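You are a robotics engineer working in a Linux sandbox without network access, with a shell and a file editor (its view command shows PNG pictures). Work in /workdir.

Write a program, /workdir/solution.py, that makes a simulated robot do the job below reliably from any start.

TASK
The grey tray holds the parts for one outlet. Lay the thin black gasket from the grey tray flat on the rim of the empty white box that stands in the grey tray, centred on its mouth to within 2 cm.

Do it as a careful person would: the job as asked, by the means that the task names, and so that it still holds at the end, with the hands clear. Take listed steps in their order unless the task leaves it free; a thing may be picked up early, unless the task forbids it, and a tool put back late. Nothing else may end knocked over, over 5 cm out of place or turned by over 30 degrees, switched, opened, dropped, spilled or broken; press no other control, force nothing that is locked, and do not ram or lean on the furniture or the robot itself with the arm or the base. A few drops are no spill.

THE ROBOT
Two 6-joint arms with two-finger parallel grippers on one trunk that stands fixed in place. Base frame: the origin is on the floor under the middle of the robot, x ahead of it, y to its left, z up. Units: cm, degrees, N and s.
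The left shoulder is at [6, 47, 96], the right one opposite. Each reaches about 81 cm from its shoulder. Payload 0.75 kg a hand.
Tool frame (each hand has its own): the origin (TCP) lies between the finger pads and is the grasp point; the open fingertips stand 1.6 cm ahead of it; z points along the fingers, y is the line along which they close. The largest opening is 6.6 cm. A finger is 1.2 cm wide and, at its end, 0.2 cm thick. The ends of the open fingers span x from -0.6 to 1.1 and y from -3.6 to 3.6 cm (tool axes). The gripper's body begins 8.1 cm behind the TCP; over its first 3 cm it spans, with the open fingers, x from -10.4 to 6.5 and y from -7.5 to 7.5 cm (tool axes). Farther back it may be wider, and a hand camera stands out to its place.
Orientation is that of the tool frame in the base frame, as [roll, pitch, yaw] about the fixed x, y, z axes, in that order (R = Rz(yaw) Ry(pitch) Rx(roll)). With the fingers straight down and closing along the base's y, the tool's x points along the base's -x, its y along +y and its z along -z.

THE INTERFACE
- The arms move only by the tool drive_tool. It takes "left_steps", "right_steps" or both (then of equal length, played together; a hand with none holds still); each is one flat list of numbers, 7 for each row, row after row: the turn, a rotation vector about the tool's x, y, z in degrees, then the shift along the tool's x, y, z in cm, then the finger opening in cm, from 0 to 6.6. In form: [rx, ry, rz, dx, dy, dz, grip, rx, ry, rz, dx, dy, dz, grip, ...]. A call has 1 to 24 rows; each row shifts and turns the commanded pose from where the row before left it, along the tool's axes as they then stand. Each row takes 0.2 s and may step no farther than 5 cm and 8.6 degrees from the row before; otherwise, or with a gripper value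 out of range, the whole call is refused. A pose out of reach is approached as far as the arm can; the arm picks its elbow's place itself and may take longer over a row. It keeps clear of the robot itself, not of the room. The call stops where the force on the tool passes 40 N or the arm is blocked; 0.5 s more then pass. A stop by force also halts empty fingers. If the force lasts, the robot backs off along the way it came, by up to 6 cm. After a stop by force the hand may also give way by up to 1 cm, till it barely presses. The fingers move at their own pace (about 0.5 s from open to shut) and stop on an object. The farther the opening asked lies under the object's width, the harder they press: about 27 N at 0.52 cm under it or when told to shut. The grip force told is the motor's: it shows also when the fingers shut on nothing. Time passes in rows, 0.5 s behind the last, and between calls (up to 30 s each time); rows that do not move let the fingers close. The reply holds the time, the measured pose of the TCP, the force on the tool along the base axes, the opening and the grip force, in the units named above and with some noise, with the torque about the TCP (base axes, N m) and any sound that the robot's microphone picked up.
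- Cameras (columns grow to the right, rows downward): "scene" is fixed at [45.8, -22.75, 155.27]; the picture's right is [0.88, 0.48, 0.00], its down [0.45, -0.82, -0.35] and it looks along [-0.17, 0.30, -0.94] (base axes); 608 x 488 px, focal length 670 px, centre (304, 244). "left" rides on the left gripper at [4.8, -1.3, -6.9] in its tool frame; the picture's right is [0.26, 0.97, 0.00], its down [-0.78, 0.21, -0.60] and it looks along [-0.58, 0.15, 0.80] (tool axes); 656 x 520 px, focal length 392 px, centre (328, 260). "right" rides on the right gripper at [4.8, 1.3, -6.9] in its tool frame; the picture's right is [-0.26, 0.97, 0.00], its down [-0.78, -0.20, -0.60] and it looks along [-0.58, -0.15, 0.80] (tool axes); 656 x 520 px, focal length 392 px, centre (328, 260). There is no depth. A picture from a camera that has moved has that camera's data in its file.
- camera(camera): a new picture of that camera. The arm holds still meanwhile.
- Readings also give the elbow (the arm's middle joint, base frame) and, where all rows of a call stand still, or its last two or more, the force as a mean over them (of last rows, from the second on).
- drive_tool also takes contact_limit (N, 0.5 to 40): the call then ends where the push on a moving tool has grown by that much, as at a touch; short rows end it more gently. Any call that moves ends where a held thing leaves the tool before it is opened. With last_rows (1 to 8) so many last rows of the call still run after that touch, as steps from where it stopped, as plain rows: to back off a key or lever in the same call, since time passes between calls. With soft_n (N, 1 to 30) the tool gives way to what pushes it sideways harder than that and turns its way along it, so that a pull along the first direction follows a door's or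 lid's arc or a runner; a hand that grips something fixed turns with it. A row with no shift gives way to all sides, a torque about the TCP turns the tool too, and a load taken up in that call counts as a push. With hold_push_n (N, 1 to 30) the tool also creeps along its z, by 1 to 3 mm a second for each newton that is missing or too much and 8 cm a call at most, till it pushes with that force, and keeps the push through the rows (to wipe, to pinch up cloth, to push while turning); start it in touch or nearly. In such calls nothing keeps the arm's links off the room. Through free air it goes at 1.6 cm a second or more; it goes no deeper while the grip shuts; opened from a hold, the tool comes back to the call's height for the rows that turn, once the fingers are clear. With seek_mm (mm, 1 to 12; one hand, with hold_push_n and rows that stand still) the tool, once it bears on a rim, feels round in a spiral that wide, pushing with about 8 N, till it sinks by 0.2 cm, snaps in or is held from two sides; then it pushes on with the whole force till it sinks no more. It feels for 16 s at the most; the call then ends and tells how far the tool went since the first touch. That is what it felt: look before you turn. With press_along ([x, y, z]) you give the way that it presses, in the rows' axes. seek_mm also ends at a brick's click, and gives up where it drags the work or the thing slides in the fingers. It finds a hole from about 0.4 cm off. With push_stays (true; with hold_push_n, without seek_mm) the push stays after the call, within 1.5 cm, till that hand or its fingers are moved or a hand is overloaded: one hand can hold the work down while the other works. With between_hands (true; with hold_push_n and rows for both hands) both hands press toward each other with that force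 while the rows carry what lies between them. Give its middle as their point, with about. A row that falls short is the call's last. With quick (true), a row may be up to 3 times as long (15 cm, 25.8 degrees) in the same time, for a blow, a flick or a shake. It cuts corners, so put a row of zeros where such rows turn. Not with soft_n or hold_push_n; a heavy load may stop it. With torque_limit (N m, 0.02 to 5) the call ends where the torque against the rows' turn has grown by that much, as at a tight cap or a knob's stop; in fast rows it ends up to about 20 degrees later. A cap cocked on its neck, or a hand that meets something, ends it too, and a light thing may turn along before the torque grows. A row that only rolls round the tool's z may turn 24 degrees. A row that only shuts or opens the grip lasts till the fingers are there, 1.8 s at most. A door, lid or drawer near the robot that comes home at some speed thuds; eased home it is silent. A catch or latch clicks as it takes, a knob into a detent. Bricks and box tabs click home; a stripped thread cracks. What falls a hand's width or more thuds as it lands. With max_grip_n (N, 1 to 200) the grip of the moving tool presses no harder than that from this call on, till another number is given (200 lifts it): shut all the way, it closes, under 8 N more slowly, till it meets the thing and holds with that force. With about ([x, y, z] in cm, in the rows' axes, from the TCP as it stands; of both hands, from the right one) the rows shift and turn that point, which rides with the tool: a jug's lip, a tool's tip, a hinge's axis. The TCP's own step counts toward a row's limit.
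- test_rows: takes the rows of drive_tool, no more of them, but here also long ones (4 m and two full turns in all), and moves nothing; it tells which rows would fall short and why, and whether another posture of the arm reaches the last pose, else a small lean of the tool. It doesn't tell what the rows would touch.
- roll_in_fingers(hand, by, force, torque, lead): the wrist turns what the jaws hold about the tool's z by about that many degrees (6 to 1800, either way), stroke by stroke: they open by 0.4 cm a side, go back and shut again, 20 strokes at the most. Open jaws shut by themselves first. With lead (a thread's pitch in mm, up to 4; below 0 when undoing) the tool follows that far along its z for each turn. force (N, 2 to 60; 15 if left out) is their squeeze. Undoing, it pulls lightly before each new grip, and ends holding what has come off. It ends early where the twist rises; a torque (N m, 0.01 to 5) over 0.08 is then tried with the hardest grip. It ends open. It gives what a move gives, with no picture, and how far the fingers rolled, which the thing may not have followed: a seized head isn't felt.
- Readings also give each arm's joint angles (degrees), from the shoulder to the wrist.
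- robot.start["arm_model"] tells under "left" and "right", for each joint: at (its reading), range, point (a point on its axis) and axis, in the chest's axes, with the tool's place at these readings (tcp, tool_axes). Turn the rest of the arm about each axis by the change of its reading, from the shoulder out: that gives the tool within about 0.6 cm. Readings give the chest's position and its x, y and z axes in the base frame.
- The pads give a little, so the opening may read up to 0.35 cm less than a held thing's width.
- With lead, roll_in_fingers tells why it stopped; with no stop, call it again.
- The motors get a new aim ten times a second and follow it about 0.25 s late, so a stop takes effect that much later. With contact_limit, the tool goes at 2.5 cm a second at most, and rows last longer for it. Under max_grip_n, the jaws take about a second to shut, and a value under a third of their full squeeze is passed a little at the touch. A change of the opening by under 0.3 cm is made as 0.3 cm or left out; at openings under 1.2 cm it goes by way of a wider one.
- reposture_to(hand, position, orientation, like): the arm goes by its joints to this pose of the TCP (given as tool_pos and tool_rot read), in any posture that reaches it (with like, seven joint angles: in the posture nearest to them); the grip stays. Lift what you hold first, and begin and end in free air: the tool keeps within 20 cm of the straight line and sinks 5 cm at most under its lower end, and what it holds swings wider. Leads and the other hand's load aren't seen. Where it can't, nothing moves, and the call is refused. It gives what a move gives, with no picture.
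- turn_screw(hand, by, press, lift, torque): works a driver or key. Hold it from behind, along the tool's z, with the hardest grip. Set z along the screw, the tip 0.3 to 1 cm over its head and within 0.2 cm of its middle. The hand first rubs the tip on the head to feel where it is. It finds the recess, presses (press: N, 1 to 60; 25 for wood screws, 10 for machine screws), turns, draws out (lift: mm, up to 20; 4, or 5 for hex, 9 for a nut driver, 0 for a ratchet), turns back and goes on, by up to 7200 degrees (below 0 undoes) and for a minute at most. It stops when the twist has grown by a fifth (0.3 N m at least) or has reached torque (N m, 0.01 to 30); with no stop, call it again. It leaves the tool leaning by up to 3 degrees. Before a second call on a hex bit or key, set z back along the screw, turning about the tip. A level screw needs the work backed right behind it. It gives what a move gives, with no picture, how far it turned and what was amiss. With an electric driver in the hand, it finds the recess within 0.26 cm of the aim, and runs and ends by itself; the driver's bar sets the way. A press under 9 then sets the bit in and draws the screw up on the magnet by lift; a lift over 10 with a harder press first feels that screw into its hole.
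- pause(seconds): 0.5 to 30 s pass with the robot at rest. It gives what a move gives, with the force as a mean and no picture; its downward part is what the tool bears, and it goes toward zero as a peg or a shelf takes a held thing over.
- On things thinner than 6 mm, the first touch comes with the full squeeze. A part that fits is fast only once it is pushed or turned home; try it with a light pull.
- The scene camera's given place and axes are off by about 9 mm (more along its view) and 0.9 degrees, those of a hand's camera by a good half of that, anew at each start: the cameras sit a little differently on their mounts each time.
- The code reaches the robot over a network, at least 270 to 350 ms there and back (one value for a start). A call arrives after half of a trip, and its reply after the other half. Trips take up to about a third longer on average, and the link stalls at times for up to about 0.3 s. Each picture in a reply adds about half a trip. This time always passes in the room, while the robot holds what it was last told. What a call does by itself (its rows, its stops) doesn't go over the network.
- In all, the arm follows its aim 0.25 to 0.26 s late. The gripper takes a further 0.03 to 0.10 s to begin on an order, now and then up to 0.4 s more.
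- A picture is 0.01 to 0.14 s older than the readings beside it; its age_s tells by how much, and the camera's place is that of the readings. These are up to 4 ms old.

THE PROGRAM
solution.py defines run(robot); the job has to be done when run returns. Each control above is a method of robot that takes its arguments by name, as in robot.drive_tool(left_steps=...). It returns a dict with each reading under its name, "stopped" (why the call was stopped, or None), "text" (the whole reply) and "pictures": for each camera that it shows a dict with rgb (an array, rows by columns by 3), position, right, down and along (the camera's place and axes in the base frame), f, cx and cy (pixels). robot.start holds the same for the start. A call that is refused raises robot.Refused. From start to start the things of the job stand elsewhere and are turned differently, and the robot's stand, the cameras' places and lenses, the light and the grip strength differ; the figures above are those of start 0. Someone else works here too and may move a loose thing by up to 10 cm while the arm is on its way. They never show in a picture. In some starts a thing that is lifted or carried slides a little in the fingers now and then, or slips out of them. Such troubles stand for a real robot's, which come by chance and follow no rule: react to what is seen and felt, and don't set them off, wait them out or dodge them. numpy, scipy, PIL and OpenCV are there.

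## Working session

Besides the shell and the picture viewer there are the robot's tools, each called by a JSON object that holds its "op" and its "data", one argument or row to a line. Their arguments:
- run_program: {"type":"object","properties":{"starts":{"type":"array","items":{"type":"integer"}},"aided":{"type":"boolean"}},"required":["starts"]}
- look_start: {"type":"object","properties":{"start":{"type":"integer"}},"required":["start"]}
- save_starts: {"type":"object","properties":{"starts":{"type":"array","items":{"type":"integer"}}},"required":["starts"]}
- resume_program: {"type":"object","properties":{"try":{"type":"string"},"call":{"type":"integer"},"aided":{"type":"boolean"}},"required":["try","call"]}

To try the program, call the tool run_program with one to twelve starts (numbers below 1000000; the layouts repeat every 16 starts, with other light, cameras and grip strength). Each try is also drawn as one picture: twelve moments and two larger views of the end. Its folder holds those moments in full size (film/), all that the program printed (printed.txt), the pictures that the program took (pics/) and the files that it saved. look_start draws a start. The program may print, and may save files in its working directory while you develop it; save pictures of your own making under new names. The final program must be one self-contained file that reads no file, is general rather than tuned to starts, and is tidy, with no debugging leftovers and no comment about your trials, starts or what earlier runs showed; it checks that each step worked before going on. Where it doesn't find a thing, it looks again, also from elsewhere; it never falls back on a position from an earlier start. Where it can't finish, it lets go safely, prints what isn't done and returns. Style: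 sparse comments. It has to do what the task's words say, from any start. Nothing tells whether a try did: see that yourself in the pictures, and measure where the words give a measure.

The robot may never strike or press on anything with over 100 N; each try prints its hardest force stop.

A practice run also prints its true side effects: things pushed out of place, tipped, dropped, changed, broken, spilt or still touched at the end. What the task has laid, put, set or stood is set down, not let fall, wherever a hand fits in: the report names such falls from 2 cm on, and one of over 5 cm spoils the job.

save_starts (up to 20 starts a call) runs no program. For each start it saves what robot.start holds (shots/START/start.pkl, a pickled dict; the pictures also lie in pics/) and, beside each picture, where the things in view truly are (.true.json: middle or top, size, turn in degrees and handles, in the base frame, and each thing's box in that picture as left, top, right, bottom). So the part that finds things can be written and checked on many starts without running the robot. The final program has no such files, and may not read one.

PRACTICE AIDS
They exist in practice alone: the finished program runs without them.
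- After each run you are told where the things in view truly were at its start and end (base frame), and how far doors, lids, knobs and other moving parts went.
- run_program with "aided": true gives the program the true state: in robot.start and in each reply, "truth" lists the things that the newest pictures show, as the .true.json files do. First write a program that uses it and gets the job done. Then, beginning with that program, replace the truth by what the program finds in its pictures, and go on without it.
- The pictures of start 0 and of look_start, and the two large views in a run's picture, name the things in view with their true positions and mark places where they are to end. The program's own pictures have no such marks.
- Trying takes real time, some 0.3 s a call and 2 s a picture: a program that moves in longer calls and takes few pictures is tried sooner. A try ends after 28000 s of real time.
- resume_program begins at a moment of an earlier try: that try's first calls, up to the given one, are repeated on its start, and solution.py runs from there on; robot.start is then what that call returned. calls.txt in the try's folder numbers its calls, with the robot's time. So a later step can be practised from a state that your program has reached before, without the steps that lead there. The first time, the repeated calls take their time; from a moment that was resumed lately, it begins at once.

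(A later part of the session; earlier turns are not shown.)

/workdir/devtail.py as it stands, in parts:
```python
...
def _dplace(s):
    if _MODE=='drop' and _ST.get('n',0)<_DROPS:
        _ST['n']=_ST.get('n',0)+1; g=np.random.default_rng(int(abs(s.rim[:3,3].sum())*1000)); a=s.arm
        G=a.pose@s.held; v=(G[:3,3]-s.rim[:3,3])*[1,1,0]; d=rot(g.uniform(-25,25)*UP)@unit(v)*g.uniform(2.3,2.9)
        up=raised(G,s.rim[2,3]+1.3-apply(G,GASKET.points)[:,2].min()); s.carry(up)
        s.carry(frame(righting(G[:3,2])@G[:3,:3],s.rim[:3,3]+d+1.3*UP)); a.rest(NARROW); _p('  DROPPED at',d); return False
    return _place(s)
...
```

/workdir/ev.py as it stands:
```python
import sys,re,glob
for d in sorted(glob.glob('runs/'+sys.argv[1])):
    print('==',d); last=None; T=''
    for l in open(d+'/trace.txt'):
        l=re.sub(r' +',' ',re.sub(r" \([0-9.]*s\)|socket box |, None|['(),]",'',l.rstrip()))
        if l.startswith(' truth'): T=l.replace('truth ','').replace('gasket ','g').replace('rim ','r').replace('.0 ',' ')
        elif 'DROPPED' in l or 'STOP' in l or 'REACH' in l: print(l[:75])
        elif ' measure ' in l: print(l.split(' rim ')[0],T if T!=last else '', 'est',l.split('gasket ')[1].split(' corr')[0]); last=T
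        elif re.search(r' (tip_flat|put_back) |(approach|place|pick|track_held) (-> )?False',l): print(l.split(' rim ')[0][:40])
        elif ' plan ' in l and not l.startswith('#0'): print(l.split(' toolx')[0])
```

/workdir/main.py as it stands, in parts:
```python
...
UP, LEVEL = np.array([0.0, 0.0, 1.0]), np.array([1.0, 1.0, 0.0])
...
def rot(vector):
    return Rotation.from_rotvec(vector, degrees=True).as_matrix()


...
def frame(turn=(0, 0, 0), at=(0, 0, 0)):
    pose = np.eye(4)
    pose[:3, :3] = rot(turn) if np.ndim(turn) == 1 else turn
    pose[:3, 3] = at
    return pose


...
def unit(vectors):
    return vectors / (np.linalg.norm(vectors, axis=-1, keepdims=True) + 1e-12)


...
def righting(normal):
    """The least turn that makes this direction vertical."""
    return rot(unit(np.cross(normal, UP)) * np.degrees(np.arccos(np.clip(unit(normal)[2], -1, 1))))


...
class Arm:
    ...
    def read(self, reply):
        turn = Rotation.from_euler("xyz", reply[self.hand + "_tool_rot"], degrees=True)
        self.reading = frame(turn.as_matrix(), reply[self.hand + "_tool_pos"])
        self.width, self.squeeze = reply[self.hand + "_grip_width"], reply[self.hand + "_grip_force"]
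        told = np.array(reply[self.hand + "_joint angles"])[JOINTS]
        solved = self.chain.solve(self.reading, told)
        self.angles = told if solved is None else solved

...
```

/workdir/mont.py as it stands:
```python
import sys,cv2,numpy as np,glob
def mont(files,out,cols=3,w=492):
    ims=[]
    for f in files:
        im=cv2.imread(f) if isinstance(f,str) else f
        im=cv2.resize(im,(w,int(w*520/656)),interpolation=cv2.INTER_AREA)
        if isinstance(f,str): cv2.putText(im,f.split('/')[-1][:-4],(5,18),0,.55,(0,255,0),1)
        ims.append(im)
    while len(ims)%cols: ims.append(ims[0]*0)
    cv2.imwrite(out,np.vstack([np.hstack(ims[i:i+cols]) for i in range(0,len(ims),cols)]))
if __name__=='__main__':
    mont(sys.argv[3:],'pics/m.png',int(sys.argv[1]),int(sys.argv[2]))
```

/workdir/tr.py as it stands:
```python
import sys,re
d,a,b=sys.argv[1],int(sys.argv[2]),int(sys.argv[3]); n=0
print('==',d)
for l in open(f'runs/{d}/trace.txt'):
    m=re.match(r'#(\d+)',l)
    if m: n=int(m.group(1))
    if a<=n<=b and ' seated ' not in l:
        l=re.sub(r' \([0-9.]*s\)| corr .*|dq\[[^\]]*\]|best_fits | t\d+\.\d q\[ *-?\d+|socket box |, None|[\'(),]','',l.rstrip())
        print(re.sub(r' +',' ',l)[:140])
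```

```bash
cd /workdir && python - <<'E'
s=open('devtail.py').read()
s=s.replace("rot(g.uniform(-25,25)*UP)@unit(v)*g.uniform(2.3,2.9)","rot(g.uniform(-25,25)*UP)@unit(v)*g.uniform(1.9,3.6)")
s=s.replace("frame(righting(G[:3,2])@G[:3,:3],s.rim","frame(rot(g.uniform(-20,20)*UP)@righting(G[:3,2])@G[:3,:3],s.rim")
open('devtail.py','w').write(s)
E
cat main.py devtail.py > solution.py; echo "_MODE='drop'; _DROPS=3" >> solution.py
```

```text
(no output)
```

{"op": "run_program", "data": {
  "starts": [24,26,9,14,15,12],
  "aided": true
}}

```text
start 24: the program ran to its end; ended at 287 s after 105 calls; force stops 0; side effects: none; picture: runs/018_start24/film.png
truly, at the start (base frame, cm): gasket middle [42.7, -0.6, 78.4], turned -96.0 degrees; socket box rim top [43.6, 6.2, 82.5], turned 88.0 degrees; socket lid middle [42.4, -7.8, 81.8], turned to -0.0 degrees (shut 0.0, open 115.0); cable gland middle [35.1, 7.2, 79.2], turned 125.0 degrees; socket box middle [43.6, 6.2, 80.4], turned 88.0 degrees; lidded socket middle [42.6, -7.8, 80.1], turned -90.0 degrees; screw middle [34.3, -4.9, 78.5], turned 88.0 degrees; screw middle [36.5, -1.6, 78.5], turned -2.0 degrees; screw middle [34.5, -0.5, 78.5], turned -87.0 degrees; screw middle [35.5, 0.7, 78.5], turned 158.0 degrees; grey parts tray middle [39.0, -0.6, 78.7], turned -90.0 degrees; cross-head screwdriver middle [57.0, 23.4, 79.2], turned -96.0 degrees; gasket carton front flap middle [67.8, 17.3, 85.8], turned to 8.0 degrees (shut -90.0, open 8.0); socket lid middle [60.1, 36.2, 80.5], turned to -0.0 degrees (shut 0.0, open 115.0); gasket middle [60.0, 37.4, 80.5], turned -99.0 degrees; lidded socket middle [59.9, 37.9, 80.5], turned -105.0 degrees
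truly, at the end (base frame, cm): gasket middle [43.8, 5.1, 82.6], turned 85.0 degrees; socket box rim top [44.8, 5.4, 82.5], turned 87.0 degrees; socket box middle [44.8, 5.4, 80.4], turned 87.0 degrees; cable gland middle [36.1, 6.4, 79.2], turned 122.0 degrees; grey parts tray middle [40.0, -1.5, 78.7], turned -91.0 degrees; screw middle [36.0, -0.1, 78.5], turned 9.0 degrees; socket lid middle [43.3, -8.6, 81.8], turned to -0.0 degrees (shut 0.0, open 115.0); screw middle [35.1, -1.2, 78.5], turned -76.0 degrees; lidded socket middle [43.5, -8.6, 80.1], turned -91.0 degrees; cross-head screwdriver middle [57.0, 23.4, 79.2], turned -96.0 degrees; gasket carton front flap middle [67.8, 17.3, 85.8], turned to 8.0 degrees (shut -90.0, open 8.0); parts scale tare button middle [53.9, -52.0, 79.9], slid to -0.0 (shut 0.0, open 0.2); gasket carton right flap middle [71.5, 10.1, 85.5], turned to 0.0 degrees (shut -90.0, open 0.0); parts scale middle [62.5, -46.5, 78.9], turned -90.0 degrees; socket box carton front flap middle [74.9, 20.7, 90.8], turned to 58.5 degrees (shut -90.0, open 58.0); gasket carton middle [72.5, 16.6, 80.7], turned -98.0 degrees
truly, parts that move: socket lid turns from 0 (shut) to 115 (open) degrees: -0 at the start, -0 to -0 on the way, -0 at the end; gasket carton front flap turns from -90 (shut) to 8 (open) degrees: 8 at the start, 8 to 8 on the way, 8 at the end; socket lid turns from 0 (shut) to 115 (open) degrees: -0 at the start, -0 to -0 on the way, -0 at the end; socket lid turns from 0 (shut) to 115 (open) degrees: -0 at the start, -0 to -0 on the way, -0 at the end; gasket carton right flap turns from -90 (shut) to 0 (open) degrees: 0 at the start, 0 to 0 on the way, 0 at the end; socket box carton front flap turns from -90 (shut)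 to 58 (open) degrees: 58.5 at the start, 58.5 to 58.5 on the way, 58.5 at the end; parts scale tare button slides from 0 (shut) to 2 (open) mm: -0 at the start, -0 to -0 on the way, -0 at the end; socket lid turns from 0 (shut) to 115 (open) degrees: -0 at the start, -0 to -0 on the way, -0 at the end
Done: the gasket lies flat on the rim of the box.

start 26: the program ran to its end; ended at 468 s after 66 calls; force stops 0; side effects: gasket doesn't lie flat; picture: runs/018_start26/film.png
truly, at the start (base frame, cm): gasket middle [47.7, -0.6, 78.4], turned -96.0 degrees; socket box rim top [48.5, 5.4, 82.5], turned 168.0 degrees; socket lid middle [47.4, -7.8, 81.8], turned to -0.0 degrees (shut 0.0, open 115.0); lidded socket middle [47.6, -7.8, 80.1], turned -90.0 degrees; screw middle [39.3, -4.9, 78.5], turned 88.0 degrees; screw middle [41.5, -1.6, 78.5], turned -2.0 degrees; grey parts tray middle [44.0, -0.6, 78.7], turned -90.0 degrees; screw middle [40.5, 0.7, 78.5], turned 158.0 degrees; cable gland middle [40.1, 7.2, 79.2], turned 125.0 degrees; socket box middle [48.5, 5.4, 80.4], turned 168.0 degrees; cross-head screwdriver middle [62.0, 23.4, 79.2], turned -96.0 degrees; socket lid middle [65.1, 36.2, 80.5], turned to -0.0 degrees (shut 0.0, open 115.0); gasket middle [65.0, 37.4, 80.5], turned -99.0 degrees; lidded socket middle [64.9, 37.9, 80.5], turned -105.0 degrees; socket with one screw standing middle [65.0, 39.5, 80.5], turned -100.0 degrees; gasket carton front flap middle [72.8, 17.3, 85.8], turned to 8.0 degrees (shut -90.0, open 8.0)
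truly, at the end (base frame, cm): gasket middle [49.0, 2.0, 80.7], turned -92.0 degrees; socket box rim top [48.8, 5.5, 82.5], turned 168.0 degrees; socket lid middle [47.7, -7.7, 81.8], turned to -0.0 degrees (shut 0.0, open 115.0); lidded socket middle [47.9, -7.7, 80.1], turned -90.0 degrees; screw middle [41.8, -1.5, 78.5], turned 2.0 degrees; screw middle [39.6, -4.7, 78.5], turned 74.0 degrees; grey parts tray middle [44.4, -0.5, 78.7], turned -90.0 degrees; screw middle [40.0, -0.3, 78.5], turned -79.0 degrees; screw middle [40.7, 0.8, 78.5], turned 20.0 degrees; socket box middle [48.8, 5.5, 80.4], turned 168.0 degrees; cable gland middle [40.4, 7.3, 79.2], turned 125.0 degrees; cross-head screwdriver middle [62.0, 23.4, 79.2], turned -96.0 degrees; lidded socket middle [64.9, 37.9, 80.5], turned -105.0 degrees; gasket middle [65.0, 37.4, 80.5], turned -99.0 degrees; socket with one screw standing middle [65.0, 39.5, 80.5], turned -100.0 degrees; socket lid middle [65.1, 36.2, 80.5], turned to -0.0 degrees (shut 0.0, open 115.0)
truly, parts that move: socket lid turns from 0 (shut) to 115 (open) degrees: -0 at the start, -0 to -0 on the way, -0 at the end; socket lid turns from 0 (shut) to 115 (open) degrees: -0 at the start, -0 to -0 on the way, -0 at the end; gasket carton front flap turns from -90 (shut) to 8 (open) degrees: 8 at the start, 8 to 8 on the way, 8 at the end; gland carton front flap turns from -90 (shut) to 11 (open) degrees: 11 at the start, 11 to 11 on the way, 11 at the end; socket lid turns from 0 (shut) to 115 (open) degrees: -0 at the start, -0 to -0 on the way, -0 at the end; gasket carton right flap turns from -90 (shut) to 0 (open) degrees: 0 at the start, 0 to 0 on the way, 0 at the end; socket lid turns from 0 (shut) to 115 (open) degrees: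 -0 at the start, -0 to -0 on the way, -0 at the end; socket lid turns from 0 (shut) to 115 (open) degrees: -0 at the start, -0 to -0 on the way, -0 at the end
Not done: the gasket isn't laid on the box, as 12 attempts at it have failed.

start 9: the program crashed; ended at 83 s after 25 calls; force stops 0; side effects: gasket doesn't lie flat; picture: runs/018_start9/film.png
truly, at the start (base frame, cm): gasket middle [42.7, -5.6, 78.4], turned -96.0 degrees; socket box rim top [43.3, 2.5, 82.5], turned 36.0 degrees; cable gland middle [35.1, 2.2, 79.2], turned 125.0 degrees; socket box middle [43.3, 2.5, 80.4], turned 36.0 degrees; screw middle [35.5, -4.3, 78.5], turned 158.0 degrees; screw middle [34.5, -5.5, 78.5], turned -87.0 degrees; grey parts tray middle [39.0, -5.6, 78.7], turned -90.0 degrees; screw middle [36.5, -6.6, 78.5], turned -2.0 degrees; screw middle [34.3, -9.9, 78.5], turned 88.0 degrees; socket lid middle [42.4, -12.8, 81.8], turned to -0.0 degrees (shut 0.0, open 115.0); cross-head screwdriver middle [57.0, 18.4, 79.2], turned -96.0 degrees; lidded socket middle [42.6, -12.8, 80.1], turned -90.0 degrees; gasket carton front flap middle [67.8, 12.3, 85.8], turned to 8.0 degrees (shut -90.0, open 8.0); socket lid middle [60.1, 31.2, 80.5], turned to -0.0 degrees (shut 0.0, open 115.0); gasket middle [60.0, 32.4, 80.5], turned -99.0 degrees; lidded socket middle [59.9, 32.9, 80.5], turned -105.0 degrees
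truly, at the end (base frame, cm): gasket middle [42.5, -0.7, 80.8], turned -114.0 degrees; socket box rim top [43.3, 2.3, 82.5], turned 36.0 degrees; screw middle [35.6, -4.5, 78.5], turned 162.0 degrees; screw middle [34.6, -5.7, 78.5], turned -89.0 degrees; screw middle [36.6, -6.8, 78.5], turned -11.0 degrees; cable gland middle [35.2, 2.0, 79.2], turned 125.0 degrees; socket lid middle [42.5, -13.0, 81.8], turned to -0.0 degrees (shut 0.0, open 115.0); grey parts tray middle [39.0, -5.8, 78.7], turned -90.0 degrees; socket box middle [43.3, 2.3, 80.4], turned 36.0 degrees; lidded socket middle [42.7, -13.0, 80.1], turned -90.0 degrees; cross-head screwdriver middle [57.0, 18.4, 79.2], turned -96.0 degrees; parts scale tare button middle [53.9, -57.0, 79.9], slid to -0.0 (shut 0.0, open 0.2); parts scale middle [62.5, -51.5, 78.9], turned -90.0 degrees; gasket carton front flap middle [67.8, 12.3, 85.8], turned to 8.0 degrees (shut -90.0, open 8.0); socket lid middle [76.4, -37.5, 83.5], turned to -0.0 degrees (shut 0.0, open 115.0); cable gland middle [73.8, -37.5, 79.7], turned -90.0 degrees
truly, parts that move: socket lid turns from 0 (shut) to 115 (open) degrees: -0 at the start, -0 to -0 on the way, -0 at the end; gasket carton front flap turns from -90 (shut) to 8 (open) degrees: 8 at the start, 8 to 8 on the way, 8 at the end; socket lid turns from 0 (shut) to 115 (open) degrees: -0 at the start, -0 to -0 on the way, -0 at the end; socket lid turns from 0 (shut) to 115 (open) degrees: -0 at the start, -0 to -0 on the way, -0 at the end; gasket carton right flap turns from -90 (shut) to 0 (open) degrees: 0 at the start, 0 to 0 on the way, 0 at the end; socket box carton front flap turns from -90 (shut) to 58 (open) degrees: 58.5 at the start, 58.5 to 58.5 on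 the way, 58.5 at the end; socket lid turns from 0 (shut) to 115 (open) degrees: -0 at the start, -0 to -0 on the way, -0 at the end; socket lid turns from 0 (shut) to 115 (open) degrees: -0 at the start, -0 to -0 on the way, -0 at the end
Traceback (most recent call last):
  File "solution.py", line 1043, in run
    try: _run(_Proxy(robot))
         ~~~~^^^^^^^^^^^^^^^
  File "solution.py", line 977, in run
    job.work()
    ~~~~~~~~^^
  File "solution.py", line 962, in work
    self.attempt()
    ~~~~~~~~~~~~^^
  File "solution.py", line 942, in attempt
    plan = self.plan()
  File "solution.py", line 1010, in f
    t=_tm.process_time(); r=o(s,*a,**k); _p(f'#{_N[0]} {n} ({_tm.process_time()-t:.1f}s)',fmt(s,a,k,r)); return r
                                                                                          ~~~^^^^^^^^^
  File "solution.py", line 1026, in <lambda>
    _wrap(Job,'plan',lambda s,a,k,r: r and f'{r.arm.hand} cost {r.cost:.1f} lean {180-tilt(r.hold):.0f} toolx {(s.gasket@r.hold)[:3,0]} at {(s.gasket@r.hold)[:3,3]-s.gasket[:3,3]}')
                                                                                      ~~~~^^^^^^^^
  File "solution.py", line 78, in tilt
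    return np.degrees(np.arccos(np.clip(pose[2, 2], -1, 1)))
                                        ~~~~^^^^^^
TypeError: 'NoneType' object is not subscriptable

start 14: the program crashed; ended at 231 s after 68 calls; force stops 0; side effects: gasket doesn't lie flat; picture: runs/018_start14/film.png
truly, at the start (base frame, cm): gasket middle [42.7, -0.6, 78.4], turned -96.0 degrees; socket box rim top [44.0, 7.6, 82.5], turned 99.0 degrees; socket lid middle [42.4, -7.8, 81.8], turned to -0.0 degrees (shut 0.0, open 115.0); lidded socket middle [42.6, -7.8, 80.1], turned -90.0 degrees; screw middle [34.3, -4.9, 78.5], turned 88.0 degrees; screw middle [36.5, -1.6, 78.5], turned -2.0 degrees; screw middle [34.5, -0.5, 78.5], turned -87.0 degrees; screw middle [35.5, 0.7, 78.5], turned 158.0 degrees; grey parts tray middle [39.0, -0.6, 78.7], turned -90.0 degrees; cable gland middle [35.1, 7.2, 79.2], turned 125.0 degrees; socket box middle [44.0, 7.6, 80.4], turned 99.0 degrees; cross-head screwdriver middle [57.0, 23.4, 79.2], turned -96.0 degrees; gasket carton front flap middle [67.8, 17.3, 85.8], turned to 8.0 degrees (shut -90.0, open 8.0); socket lid middle [60.1, 36.2, 80.5], turned to -0.0 degrees (shut 0.0, open 115.0); gasket middle [60.0, 37.4, 80.5], turned -99.0 degrees; lidded socket middle [59.9, 37.9, 80.5], turned -105.0 degrees
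truly, at the end (base frame, cm): gasket middle [43.3, 4.3, 80.8], turned 82.0 degrees; socket box rim top [44.6, 7.1, 82.5], turned 102.0 degrees; socket lid middle [42.8, -8.2, 81.8], turned to -0.0 degrees (shut 0.0, open 115.0); lidded socket middle [43.0, -8.2, 80.1], turned -91.0 degrees; grey parts tray middle [39.6, -1.1, 78.7], turned -91.0 degrees; socket box middle [44.6, 7.1, 80.4], turned 102.0 degrees; screw middle [36.8, -2.0, 78.5], turned 9.0 degrees; screw middle [35.8, 0.3, 78.5], turned 11.0 degrees; screw middle [35.1, -0.7, 78.5], turned -76.0 degrees; screw middle [34.6, -5.2, 78.5], turned -39.0 degrees; cable gland middle [35.6, 6.8, 79.2], turned 125.0 degrees; cross-head screwdriver middle [57.0, 23.4, 79.2], turned -96.0 degrees; lidded socket middle [59.9, 37.9, 80.5], turned -105.0 degrees; gasket middle [60.0, 37.4, 80.5], turned -99.0 degrees; socket with one screw standing middle [60.0, 39.5, 80.5], turned -100.0 degrees; socket lid middle [60.1, 36.2, 80.5], turned to -0.0 degrees (shut 0.0, open 115.0)
truly, parts that move: socket lid turns from 0 (shut) to 115 (open) degrees: -0 at the start, -0 to -0 on the way, -0 at the end; gasket carton front flap turns from -90 (shut) to 8 (open) degrees: 8 at the start, 8 to 8 on the way, 8 at the end; socket lid turns from 0 (shut) to 115 (open) degrees: -0 at the start, -0 to -0 on the way, -0 at the end; parts scale tare button slides from 0 (shut) to 2 (open) mm: -0 at the start, -0 to -0 on the way, -0 at the end; socket lid turns from 0 (shut) to 115 (open) degrees: -0 at the start, -0 to -0 on the way, -0 at the end; gasket carton right flap turns from -90 (shut) to 0 (open) degrees: 0 at the start, 0 to 0 on the way, 0 at the end; socket box carton front flap turns from -90 (shut) to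 58 (open) degrees: 58.5 at the start, 58.5 to 58.5 on the way, 58.5 at the end; gasket carton left flap turns from -90 (shut) to 0 (open) degrees: -15 at the start, -15 to -15 on the way, -15 at the end
Traceback (most recent call last):
  File "solution.py", line 1043, in run
    try: _run(_Proxy(robot))
         ~~~~^^^^^^^^^^^^^^^
  File "solution.py", line 977, in run
    job.work()
    ~~~~~~~~^^
  File "solution.py", line 962, in work
    self.attempt()
    ~~~~~~~~~~~~^^
  File "solution.py", line 942, in attempt
    plan = self.plan()
  File "solution.py", line 1010, in f
    t=_tm.process_time(); r=o(s,*a,**k); _p(f'#{_N[0]} {n} ({_tm.process_time()-t:.1f}s)',fmt(s,a,k,r)); return r
                                                                                          ~~~^^^^^^^^^
  File "solution.py", line 1026, in <lambda>
    _wrap(Job,'plan',lambda s,a,k,r: r and f'{r.arm.hand} cost {r.cost:.1f} lean {180-tilt(r.hold):.0f} toolx {(s.gasket@r.hold)[:3,0]} at {(s.gasket@r.hold)[:3,3]-s.gasket[:3,3]}')
                                                                                      ~~~~^^^^^^^^
  File "solution.py", line 78, in tilt
    return np.degrees(np.arccos(np.clip(pose[2, 2], -1, 1)))
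                                        ~~~~^^^^^^
TypeError: 'NoneType' object is not subscriptable

start 15: the program crashed; ended at 82 s after 25 calls; force stops 0; side effects: gasket doesn't lie flat; picture: runs/018_start15/film.png
truly, at the start (base frame, cm): gasket middle [47.7, -5.6, 78.4], turned -96.0 degrees; socket box rim top [46.9, 2.8, 82.5], turned 159.0 degrees; cable gland middle [40.1, 2.2, 79.2], turned 125.0 degrees; socket box middle [46.9, 2.8, 80.4], turned 159.0 degrees; socket lid middle [47.4, -12.8, 81.8], turned to -0.0 degrees (shut 0.0, open 115.0); lidded socket middle [47.6, -12.8, 80.1], turned -90.0 degrees; screw middle [39.3, -9.9, 78.5], turned 88.0 degrees; screw middle [40.5, -4.3, 78.5], turned 158.0 degrees; screw middle [41.5, -6.6, 78.5], turned -2.0 degrees; screw middle [39.5, -5.5, 78.5], turned -87.0 degrees; cross-head screwdriver middle [62.0, 18.4, 79.2], turned -96.0 degrees; grey parts tray middle [44.0, -5.6, 78.7], turned -90.0 degrees; screw middle [63.1, 32.1, 82.4], turned 91.0 degrees; socket lid middle [65.1, 31.2, 80.5], turned to -0.0 degrees (shut 0.0, open 115.0); gasket middle [65.0, 32.4, 80.5], turned -99.0 degrees; lidded socket middle [64.9, 32.9, 80.5], turned -105.0 degrees
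truly, at the end (base frame, cm): gasket middle [48.3, -0.1, 80.8], turned -86.0 degrees; socket box rim top [47.5, 2.9, 82.5], turned 159.0 degrees; socket lid middle [47.8, -12.7, 81.8], turned to -0.0 degrees (shut 0.0, open 115.0); lidded socket middle [48.0, -12.7, 80.1], turned -90.0 degrees; screw middle [41.8, -6.5, 78.5], turned 8.0 degrees; grey parts tray middle [44.7, -5.5, 78.7], turned -90.0 degrees; screw middle [39.9, -9.7, 78.5], turned -19.0 degrees; screw middle [40.8, -4.3, 78.5], turned 12.0 degrees; screw middle [39.9, -5.3, 78.5], turned -77.0 degrees; socket box middle [47.5, 2.9, 80.4], turned 159.0 degrees; cable gland middle [40.5, 2.3, 79.2], turned 125.0 degrees; cross-head screwdriver middle [62.0, 18.4, 79.2], turned -96.0 degrees; screw middle [63.1, 32.1, 82.4], turned 91.0 degrees; socket with one screw standing middle [65.0, 34.5, 80.5], turned -100.0 degrees; lidded socket middle [64.9, 32.9, 80.5], turned -105.0 degrees; gasket middle [65.0, 32.4, 80.5], turned -99.0 degrees
truly, parts that move: socket lid turns from 0 (shut) to 115 (open) degrees: -0 at the start, -0 to -0 on the way, -0 at the end; socket lid turns from 0 (shut) to 115 (open) degrees: -0 at the start, -0 to -0 on the way, -0 at the end; socket lid turns from 0 (shut) to 115 (open) degrees: -0 at the start, -0 to -0 on the way, -0 at the end; gasket carton front flap turns from -90 (shut) to 8 (open) degrees: 8 at the start, 8 to 8 on the way, 8 at the end; gasket carton right flap turns from -90 (shut) to 0 (open) degrees: 0 at the start, 0 to 0 on the way, 0 at the end; socket lid turns from 0 (shut) to 115 (open) degrees: -0 at the start, -0 to -0 on the way, -0 at the end; socket lid turns from 0 (shut) to 115 (open) degrees: -0 at the start, -0 to -0 on the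 way, -0 at the end
Traceback (most recent call last):
  File "solution.py", line 1043, in run
    try: _run(_Proxy(robot))
         ~~~~^^^^^^^^^^^^^^^
  File "solution.py", line 977, in run
    job.work()
    ~~~~~~~~^^
  File "solution.py", line 962, in work
    self.attempt()
    ~~~~~~~~~~~~^^
  File "solution.py", line 942, in attempt
    plan = self.plan()
  File "solution.py", line 1010, in f
    t=_tm.process_time(); r=o(s,*a,**k); _p(f'#{_N[0]} {n} ({_tm.process_time()-t:.1f}s)',fmt(s,a,k,r)); return r
                                                                                          ~~~^^^^^^^^^
  File "solution.py", line 1026, in <lambda>
    _wrap(Job,'plan',lambda s,a,k,r: r and f'{r.arm.hand} cost {r.cost:.1f} lean {180-tilt(r.hold):.0f} toolx {(s.gasket@r.hold)[:3,0]} at {(s.gasket@r.hold)[:3,3]-s.gasket[:3,3]}')
                                                                                      ~~~~^^^^^^^^
  File "solution.py", line 78, in tilt
    return np.degrees(np.arccos(np.clip(pose[2, 2], -1, 1)))
                                        ~~~~^^^^^^
TypeError: 'NoneType' object is not subscriptable

start 12: the program ran to its end; ended at 593 s after 163 calls; force stops 5, the hardest at 40 N; side effects: none; picture: runs/018_start12/film.png
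truly, at the start (base frame, cm): gasket middle [42.7, 4.4, 78.4], turned -96.0 degrees; socket box rim top [41.1, 10.5, 82.5], turned -173.0 degrees; cable gland middle [35.1, 12.2, 79.2], turned 125.0 degrees; socket box middle [41.1, 10.5, 80.4], turned -173.0 degrees; screw middle [35.5, 5.7, 78.5], turned 158.0 degrees; socket lid middle [42.4, -2.8, 81.8], turned to -0.0 degrees (shut 0.0, open 115.0); screw middle [34.5, 4.5, 78.5], turned -87.0 degrees; grey parts tray middle [39.0, 4.4, 78.7], turned -90.0 degrees; screw middle [34.3, 0.1, 78.5], turned 88.0 degrees; screw middle [36.5, 3.4, 78.5], turned -2.0 degrees; lidded socket middle [42.6, -2.8, 80.1], turned -90.0 degrees; cross-head screwdriver middle [57.0, 28.4, 79.2], turned -96.0 degrees; gasket carton front flap middle [67.8, 22.3, 85.8], turned to 8.0 degrees (shut -90.0, open 8.0); gasket carton right flap middle [71.5, 15.1, 85.5], turned to 0.0 degrees (shut -90.0, open 0.0); gland carton front flap middle [68.2, 37.6, 85.7], turned to 11.0 degrees (shut -90.0, open 11.0); socket with one screw standing middle [60.0, 44.5, 80.5], turned -100.0 degrees
truly, at the end (base frame, cm): gasket middle [42.5, 9.7, 82.6], turned 99.0 degrees; socket box rim top [42.4, 9.6, 82.5], turned -173.0 degrees; socket box middle [42.4, 9.6, 80.4], turned -173.0 degrees; cable gland middle [36.4, 11.5, 79.2], turned 122.0 degrees; grey parts tray middle [40.6, 3.8, 78.7], turned -90.0 degrees; screw middle [36.4, 4.9, 78.5], turned -2.0 degrees; socket lid middle [43.7, -3.5, 81.8], turned to -0.0 degrees (shut 0.0, open 115.0); screw middle [36.1, 4.0, 78.5], turned -77.0 degrees; screw middle [37.4, 2.7, 78.5], turned 141.0 degrees; lidded socket middle [43.9, -3.5, 80.1], turned -90.0 degrees; screw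 middle [35.7, -0.4, 78.5], turned -54.0 degrees; parts scale tare button middle [53.9, -47.0, 79.9], slid to -0.0 (shut 0.0, open 0.2); parts scale middle [62.5, -41.5, 78.9], turned -90.0 degrees; bin for finished sockets middle [63.0, -60.5, 84.2], turned -90.0 degrees; socket lid middle [76.4, -27.5, 83.5], turned to -0.0 degrees (shut 0.0, open 115.0); cable gland middle [73.8, -27.5, 79.7], turned -90.0 degrees
truly, parts that move: socket lid turns from 0 (shut) to 115 (open) degrees: -0 at the start, -0 to -0 on the way, -0 at the end; gasket carton front flap turns from -90 (shut) to 8 (open) degrees: 8 at the start, 8 to 8 on the way, 8 at the end; gasket carton right flap turns from -90 (shut) to 0 (open) degrees: 0 at the start, 0 to 0 on the way, 0 at the end; gland carton front flap turns from -90 (shut) to 11 (open) degrees: 11 at the start, 11 to 11 on the way, 11 at the end; socket box carton front flap turns from -90 (shut) to 58 (open) degrees: 58.5 at the start, 58.5 to 58.5 on the way, 58.5 at the end; socket lid turns from 0 (shut) to 115 (open) degrees: -0 at the start, -0 to -0 on the way, -0 at the end; socket lid turns from 0 (shut) to 115 (open) degrees: -0 at the start, -0 to -0 on the way, -0 at the end; socket lid turns from 0 (shut) to 115 (open) degrees: -0 at the start, -0 to -0 on the way, -0 at the end
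Done: the gasket lies flat on the rim of the box.
```

```bash
cd /workdir && sed -i "s/lambda s,a,k,r: r and f'{r.arm.hand} cost/lambda s,a,k,r: r.hold is not None and f'{r.arm.hand} cost/" devtail.py && python ev.py '018_*' | cut -c1-125 | grep -v put_back | awk '!(/tip_flat/ && seen[$2]++>5)' | awk '/start26/{f=1;n=0} /start9/{f=0} {if(!f||n++<14)print}'
```

```text
== runs/018_start12
#4 measure -> True  [g[42.7 4.4 78.4] -96 0 r[41.1 10.5 82.5] -173.0] est [42.5 4.69 77.77]y-5.4t0.1
#4 plan left cost 0.6 lean 0
 DROPPED at [ 1.39 -3.01 0. ]
#23 measure -> False  [g[41.6 7.2 80.7] -83 71 r[41.4 10.4 82.5] -173.0] est [42.81 7.65 84.15]y-16.9t0.3
#25 measure -> False  est [42.81 7.65 84.15]y-16.9t0.3
#29 measure -> False  est [42.81 7.65 84.15]y-16.9t0.3
#32 measure -> False  est [42.81 7.65 84.15]y-16.9t0.3
#37 measure -> True  est [41.39 7.48 80.7 ]y2.4t70.9
#37 plan right cost 32.1 lean 33
 STOP stopped in row 6 right hand: the force on the tool passed its limit a
#43 tip_flat -> None
#46 measure -> True  est [41.27 7.45 80.69]y2.2t70.9
#46 plan right cost 30.3 lean 33
 STOP stopped in row 5 right hand: the force on the tool passed its limit a
 STOP stopped in row 8 right hand: the force on the tool passed its limit a
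#52 tip_flat -> None
#55 measure -> True  est [41.23 7.53 80.72]y2.0t71.2
#55 plan right cost 34.3 lean 33
 STOP stopped in row 6 right hand: the force on the tool passed its limit a
#61 tip_flat -> None
#64 measure -> True  est [41.23 7.48 80.71]y1.9t71.0
#64 plan right cost 32.2 lean 33
 STOP stopped in row 5 right hand: the force on the tool passed its limit a
#71 tip_flat -> None
#74 measure -> True  [g[42 3.9 78.4] 96 180 r[41.4 10.4 82.5] -173.0] est [41.7 4.02 78.46]y6.2t1.0
#74 plan left cost 4.6 lean 0
#79 measure -> True  est [42. 4.12 77.8 ]y6.1t0.2
#79 plan left cost 1.7 lean 0
 DROPPED at [ 0.91 -3.46 0. ]
#99 measure -> True  [g[42.4 6.9 80.6] 102 112 r[41.6 10.3 82.5] -173.0] est [42.7 6.77 80.59]y5.5t67.8
#99 plan right cost 21.1 lean 33
#104 tip_flat -> None
#107 measure -> True  [g[42.5 7 80.6] 98 113 r[41.6 10.3 82.5] -173.0] est [42.48 7.75 80.57]y92.9t69.4
#107 plan right cost 27.5 lean 33
#113 tip_flat -> None
#116 measure -> True  [g[43.1 3.3 78.4] -82 0 r[41.7 10.1 82.5] -173.0] est [43.24 3.49 78.4 ]y9.2t0.1
#116 plan left cost 1.1 lean 0
 DROPPED at [ 1.6 -2.45 0. ]
#138 measure -> True  [g[44.7 4.5 78.4] 109 180 r[42 9.8 82.5] -173.0] est [44.85 4.69 78.47]y19.9t0.5
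#138 plan left cost 2.1 lean 0
#163 measure -> True  [g[42.5 9.7 82.6] 99 180 r[42.4 9.6 82.5] -173.0] est [42.59 9.81 82.57]y10.1t0.9
== runs/018_start14
#3 measure -> True  [g[42.7 -0.6 78.4] -96 0 r[44 7.6 82.5] 99.0] est [42.9 -0.63 79.19]y-6.2t0.2
#3 plan left cost 5.0 lean 21
 DROPPED at [-0.4 -2.06 0. ]
#21 measure -> True  [g[42.6 1.6 78.4] 83 180 r[44.1 7.4 82.5] 99.0] est [42.51 1.91 78.96]y82.9t0.4
#21 plan left cost 1.0 lean 0
 DROPPED at [-0.35 -2.32 0. ]
#39 measure -> True  [g[43.1 4.6 81.2] 31 116 r[44.3 7.3 82.5] 98.0] est [43.29 4.91 81.86]y60.9t64.1
#39 plan right cost 23.5 lean 33
#44 measure -> True  est [43.69 3.72 81.01]y61.4t63.4
#44 plan right cost 21.0 lean 33
 DROPPED at [-1.56 -2.93 0. ]
#66 measure -> False  [g[43.3 4.3 80.8] 82 99 r[44.6 7.1 82.5] 102.0] est [43.73 3.5 86.77]y58.6t57.7
#68 measure -> True  est [43.3 3.85 80.65]y89.1t80.9
== runs/018_start15
#4 measure -> True  [g[47.7 -5.6 78.4] -96 0 r[46.9 2.8 82.5] 159.0] est [47.34 -5.55 77.15]y-6.1t0.1
#4 plan right cost 10.1 lean 24
 DROPPED at [ 0.61 -2.51 0. ]
#22 measure -> False  [g[48.3 -0.1 80.8] -86 79 r[47.5 2.9 82.5] 159.0] est [47.04 0.52 82.84]y-15.7t0.1
#25 measure -> True  est [47.71 0.18 79.2 ]y1.1t79.2
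== runs/018_start24
#3 measure -> True  [g[42.7 -0.6 78.4] -96 0 r[43.6 6.2 82.5] 88.0] est [42.89 -0.11 78.88]y-6.6t0.1
#3 plan left cost 7.3 lean 15
 STOP stopped in row 5 left hand: the held thing left the tool; the command
 DROPPED at [-0.61 -2.79 0. ]
#21 measure -> True  [g[42.7 -0.9 78.4] -96 0 r[43.7 6 82.5] 88.0] est [42.87 -0.2 78.53]y83.2t0.4
#21 plan left cost 9.7 lean 18
 DROPPED at [-0.43 -1.89 0. ]
#42 measure -> True  [g[43.5 4 82.6] -107 0 r[43.8 5.9 82.5] 88.0] est [43.79 5.12 82.19]y72.3t1.2
#42 plan left cost 11.6 lean 21
 DROPPED at [ 0.54 -2.21 0. ]
#60 measure -> True  [g[44.6 0.4 78.4] 90 180 r[43.8 5.9 82.5] 88.0] est [44.68 1.5 77.91]y-0.1t0.5
#60 plan left cost 8.1 lean 0
#77 place -> False
#85 measure -> True  [g[44.7 0.1 78.4] 88 180 r[44.7 5.7 82.5] 87.0] est [44.97 0.89 78.56]y-1.2t0.5
#85 plan left cost 10.1 lean 27
 STOP stopped in row 11 left hand: the held thing left the tool; the comman
#100 place -> False
#105 measure -> True  [g[43.8 5.1 82.6] 85 180 r[44.8 5.4 82.5] 87.0] est [43.76 5.96 82.14]y87.0t0.5
== runs/018_start26
#4 measure -> True  [g[47.7 -0.6 78.4] -96 0 r[48.5 5.4 82.5] 168.0] est [48.04 -1.06 78.28]y84.7t0.1
#4 plan right cost 17.9 lean 24
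 DROPPED at [-0.25 -3.3 0. ]
#22 measure -> False  [g[49 2 80.7] -92 72 r[48.8 5.5 82.5] 168.0] est [48.63 1.63 84.01]y96.7t0.2
#26 measure -> True  est [49.02 1.59 80.4 ]y-0.8t71.9
#26 plan right cost 35.6 lean 33
#28 measure -> False  est [49.02 1.59 80.4 ]y-0.8t71.9
#30 measure -> True  est [49.13 1.58 80.41]y89.3t72.0
#30 plan right cost 37.6 lean 33
#32 measure -> True  est [49.15 1.28 80.17]y89.4t71.5
#32 plan right cost 34.9 lean 33
#34 measure -> True  est [49.22 1.45 80.16]y89.2t71.7
#34 plan right cost 37.3 lean 33
== runs/018_start9
#5 measure -> True  [g[42.7 -5.6 78.4] -96 0 r[43.3 2.5 82.5] 36.0] est [42.8 -5.16 78.63]y83.9t0.0
#5 plan left cost 9.6 lean 21
 DROPPED at [-0.98 -3.15 0. ]
#23 measure -> False  [g[42.5 -0.7 80.8] -114 78 r[43.3 2.3 82.5] 36.0] est [42.8 -0.4 84.43]y65.6t0.3
#25 measure -> True  est [42.51 -0.15 80.33]y-5.6t78.3
```

```bash
cd /workdir && python tr.py 018_start24 71 85; python tr.py 018_start12 38 43; python mont.py 3 600 runs/018_start24/ov07[4-9].jpg runs/018_start12/ov04[0-3].jpg
```

```text
== 018_start24
#71 0.0s RIM
#71 0.0s GASKET [44.85 1.22 78.67]y-0.3t2.0 m0.98 s0.77
#71 approach -> True rim [44.07 6.69 82.96]y-1.7t0.5 gasket [44.85 1.22 78.67]y-0.3t2.0
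#72 swing l 62 36 4 82 145] dp[ 0.11 -0.1 0.51] F22 w1.54
 truth [gasket [44.7 0.3 78.4] 90.0 180 rim [43.9 5.8 82.5] 88.0]
#73 0.0s GASKET [44.83 1.12 78.65]y0.0t2.0 m0.98 s0.74
#75 swing l 63 32 4 85 146] dp[ 0.17 -0.07 0.23] F22 w0.45
 truth [gasket [44.9 -0.3 79.9] 89.0 179 rim [44.7 5.7 82.5] 87.0]
#77 0.1s GASKET [45.08 0.56 80.23]y-1.6t1.0 m0.77 s0.63
#77 track_held True held [ 0.15 -2.24 1.44] n [-0.01 -0.01 -1. ]
#77 pick -> True rim [44.05 6.59 82.94]y-1.7t0.5 gasket [44.83 1.12 78.65]y0.0t2.0
#77 place -> False rim [44.05 6.59 82.94]y-1.7t0.5 gasket [44.83 1.12 78.65]y0.0t2.0
#78 swing l 62 37 4 82 145] dp[-0.2 0.19 -0.79] F15 w0.42
#79 swing l 62 35 4 84 146] dp[-0.06 0.03 0.05] F17 w0.42
#80 swing l 62 37 4 82 145] dp[-0.02 0.01 -0.04] F5 w0.42
#82 swing l 62 36 4 84 145] dp[-0.09 0.11 -0.45] F5 w1.51
#82 put_back -> None rim [44.05 6.59 82.94]y-1.7t0.5 gasket [44.83 0.96 78.74]y-1.7t1.1
#83 swing l 41 58 4 82 145] dp[ 0.07 0.08 -0.02] F13 w1.51
#84 swing l 27 74 21 55 131] dp[-0.08 0.1 0.26] F14 w6.58
 truth [gasket [44.7 0.1 78.4] 88.0 180 rim [44.7 5.7 82.5] 87.0]
#85 0.1s RIM [44.73 6.57 82.81]y86.4t1.2 m1.00 s1.00
#85 0.1s GASKET [44.89 1.02 78.53]y-2.7t1.0 m1.00 s1.00
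#85 measure -> True rim [44.96 6.43 82.8 ]y87.8t0.5 gasket [44.97 0.89 78.56]y-1.2t0.5
#85 plan left cost 10.1 lean 27 toolx [ 0.89 -0.02 0.45] at [-0.54 -2.29 1.51]
== 018_start12
#38 swing r 58 35 10 63 153] dp[-0.17 0.01 -0.05] F29 w1.54
 truth [gasket [41.6 7.2 80.7] -83.0 71 rim [41.4 10.4 82.5] -173.0]
#39 0.0s RIM [41.09 10.72 82.54]y6.6t0.1 m0.91 s0.68
#40 swing r 60 38 10 59 152] dp[-0.06 0.06 -0.46] F23 w1.54
#41 swing r 60 38 11 58 152] dp[-0.11 -0.01 -0.75] F34 w1.54
#42 swing r 59 39 11 58 152] dp[-0.09 0.01 -0.27] F32 w1.54
 STOP stopped in row 6 right hand: the force on the tool passed its limit at 40 N the readings are from after the stop; the commanded pose i
#43 swing r 59 38 11 59 152] dp[-0.5 4.08 0.23] F29 w1.54
#43 tip_flat -> None rim [41.09 10.72 82.54]y6.6t0.1 gasket [41.39 7.48 80.7 ]y2.4t70.9[ WARN:0@0.013] global loadsave.cpp:275 findDecoder imread_('runs/018_start12/ov04[0-3].jpg'): can't open/read file: check file path/integrity
Traceback (most recent call last):
  File "/workdir/mont.py", line 12, in <module>
    mont(sys.argv[3:],'pics/m.png',int(sys.argv[1]),int(sys.argv[2]))
    ~~~~^^^^^^^^^^^^^^^^^^^^^^^^^^^^^^^^^^^^^^^^^^^^^^^^^^^^^^^^^^^^^
  File "/workdir/mont.py", line 6, in mont
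    im=cv2.resize(im,(w,int(w*520/656)),interpolation=cv2.INTER_AREA)
cv2.error: OpenCV(4.12.0) /io/opencv/modules/imgproc/src/resize.cpp:4208: error: (-215:Assertion failed) !ssize.empty() in function 'resize'
```

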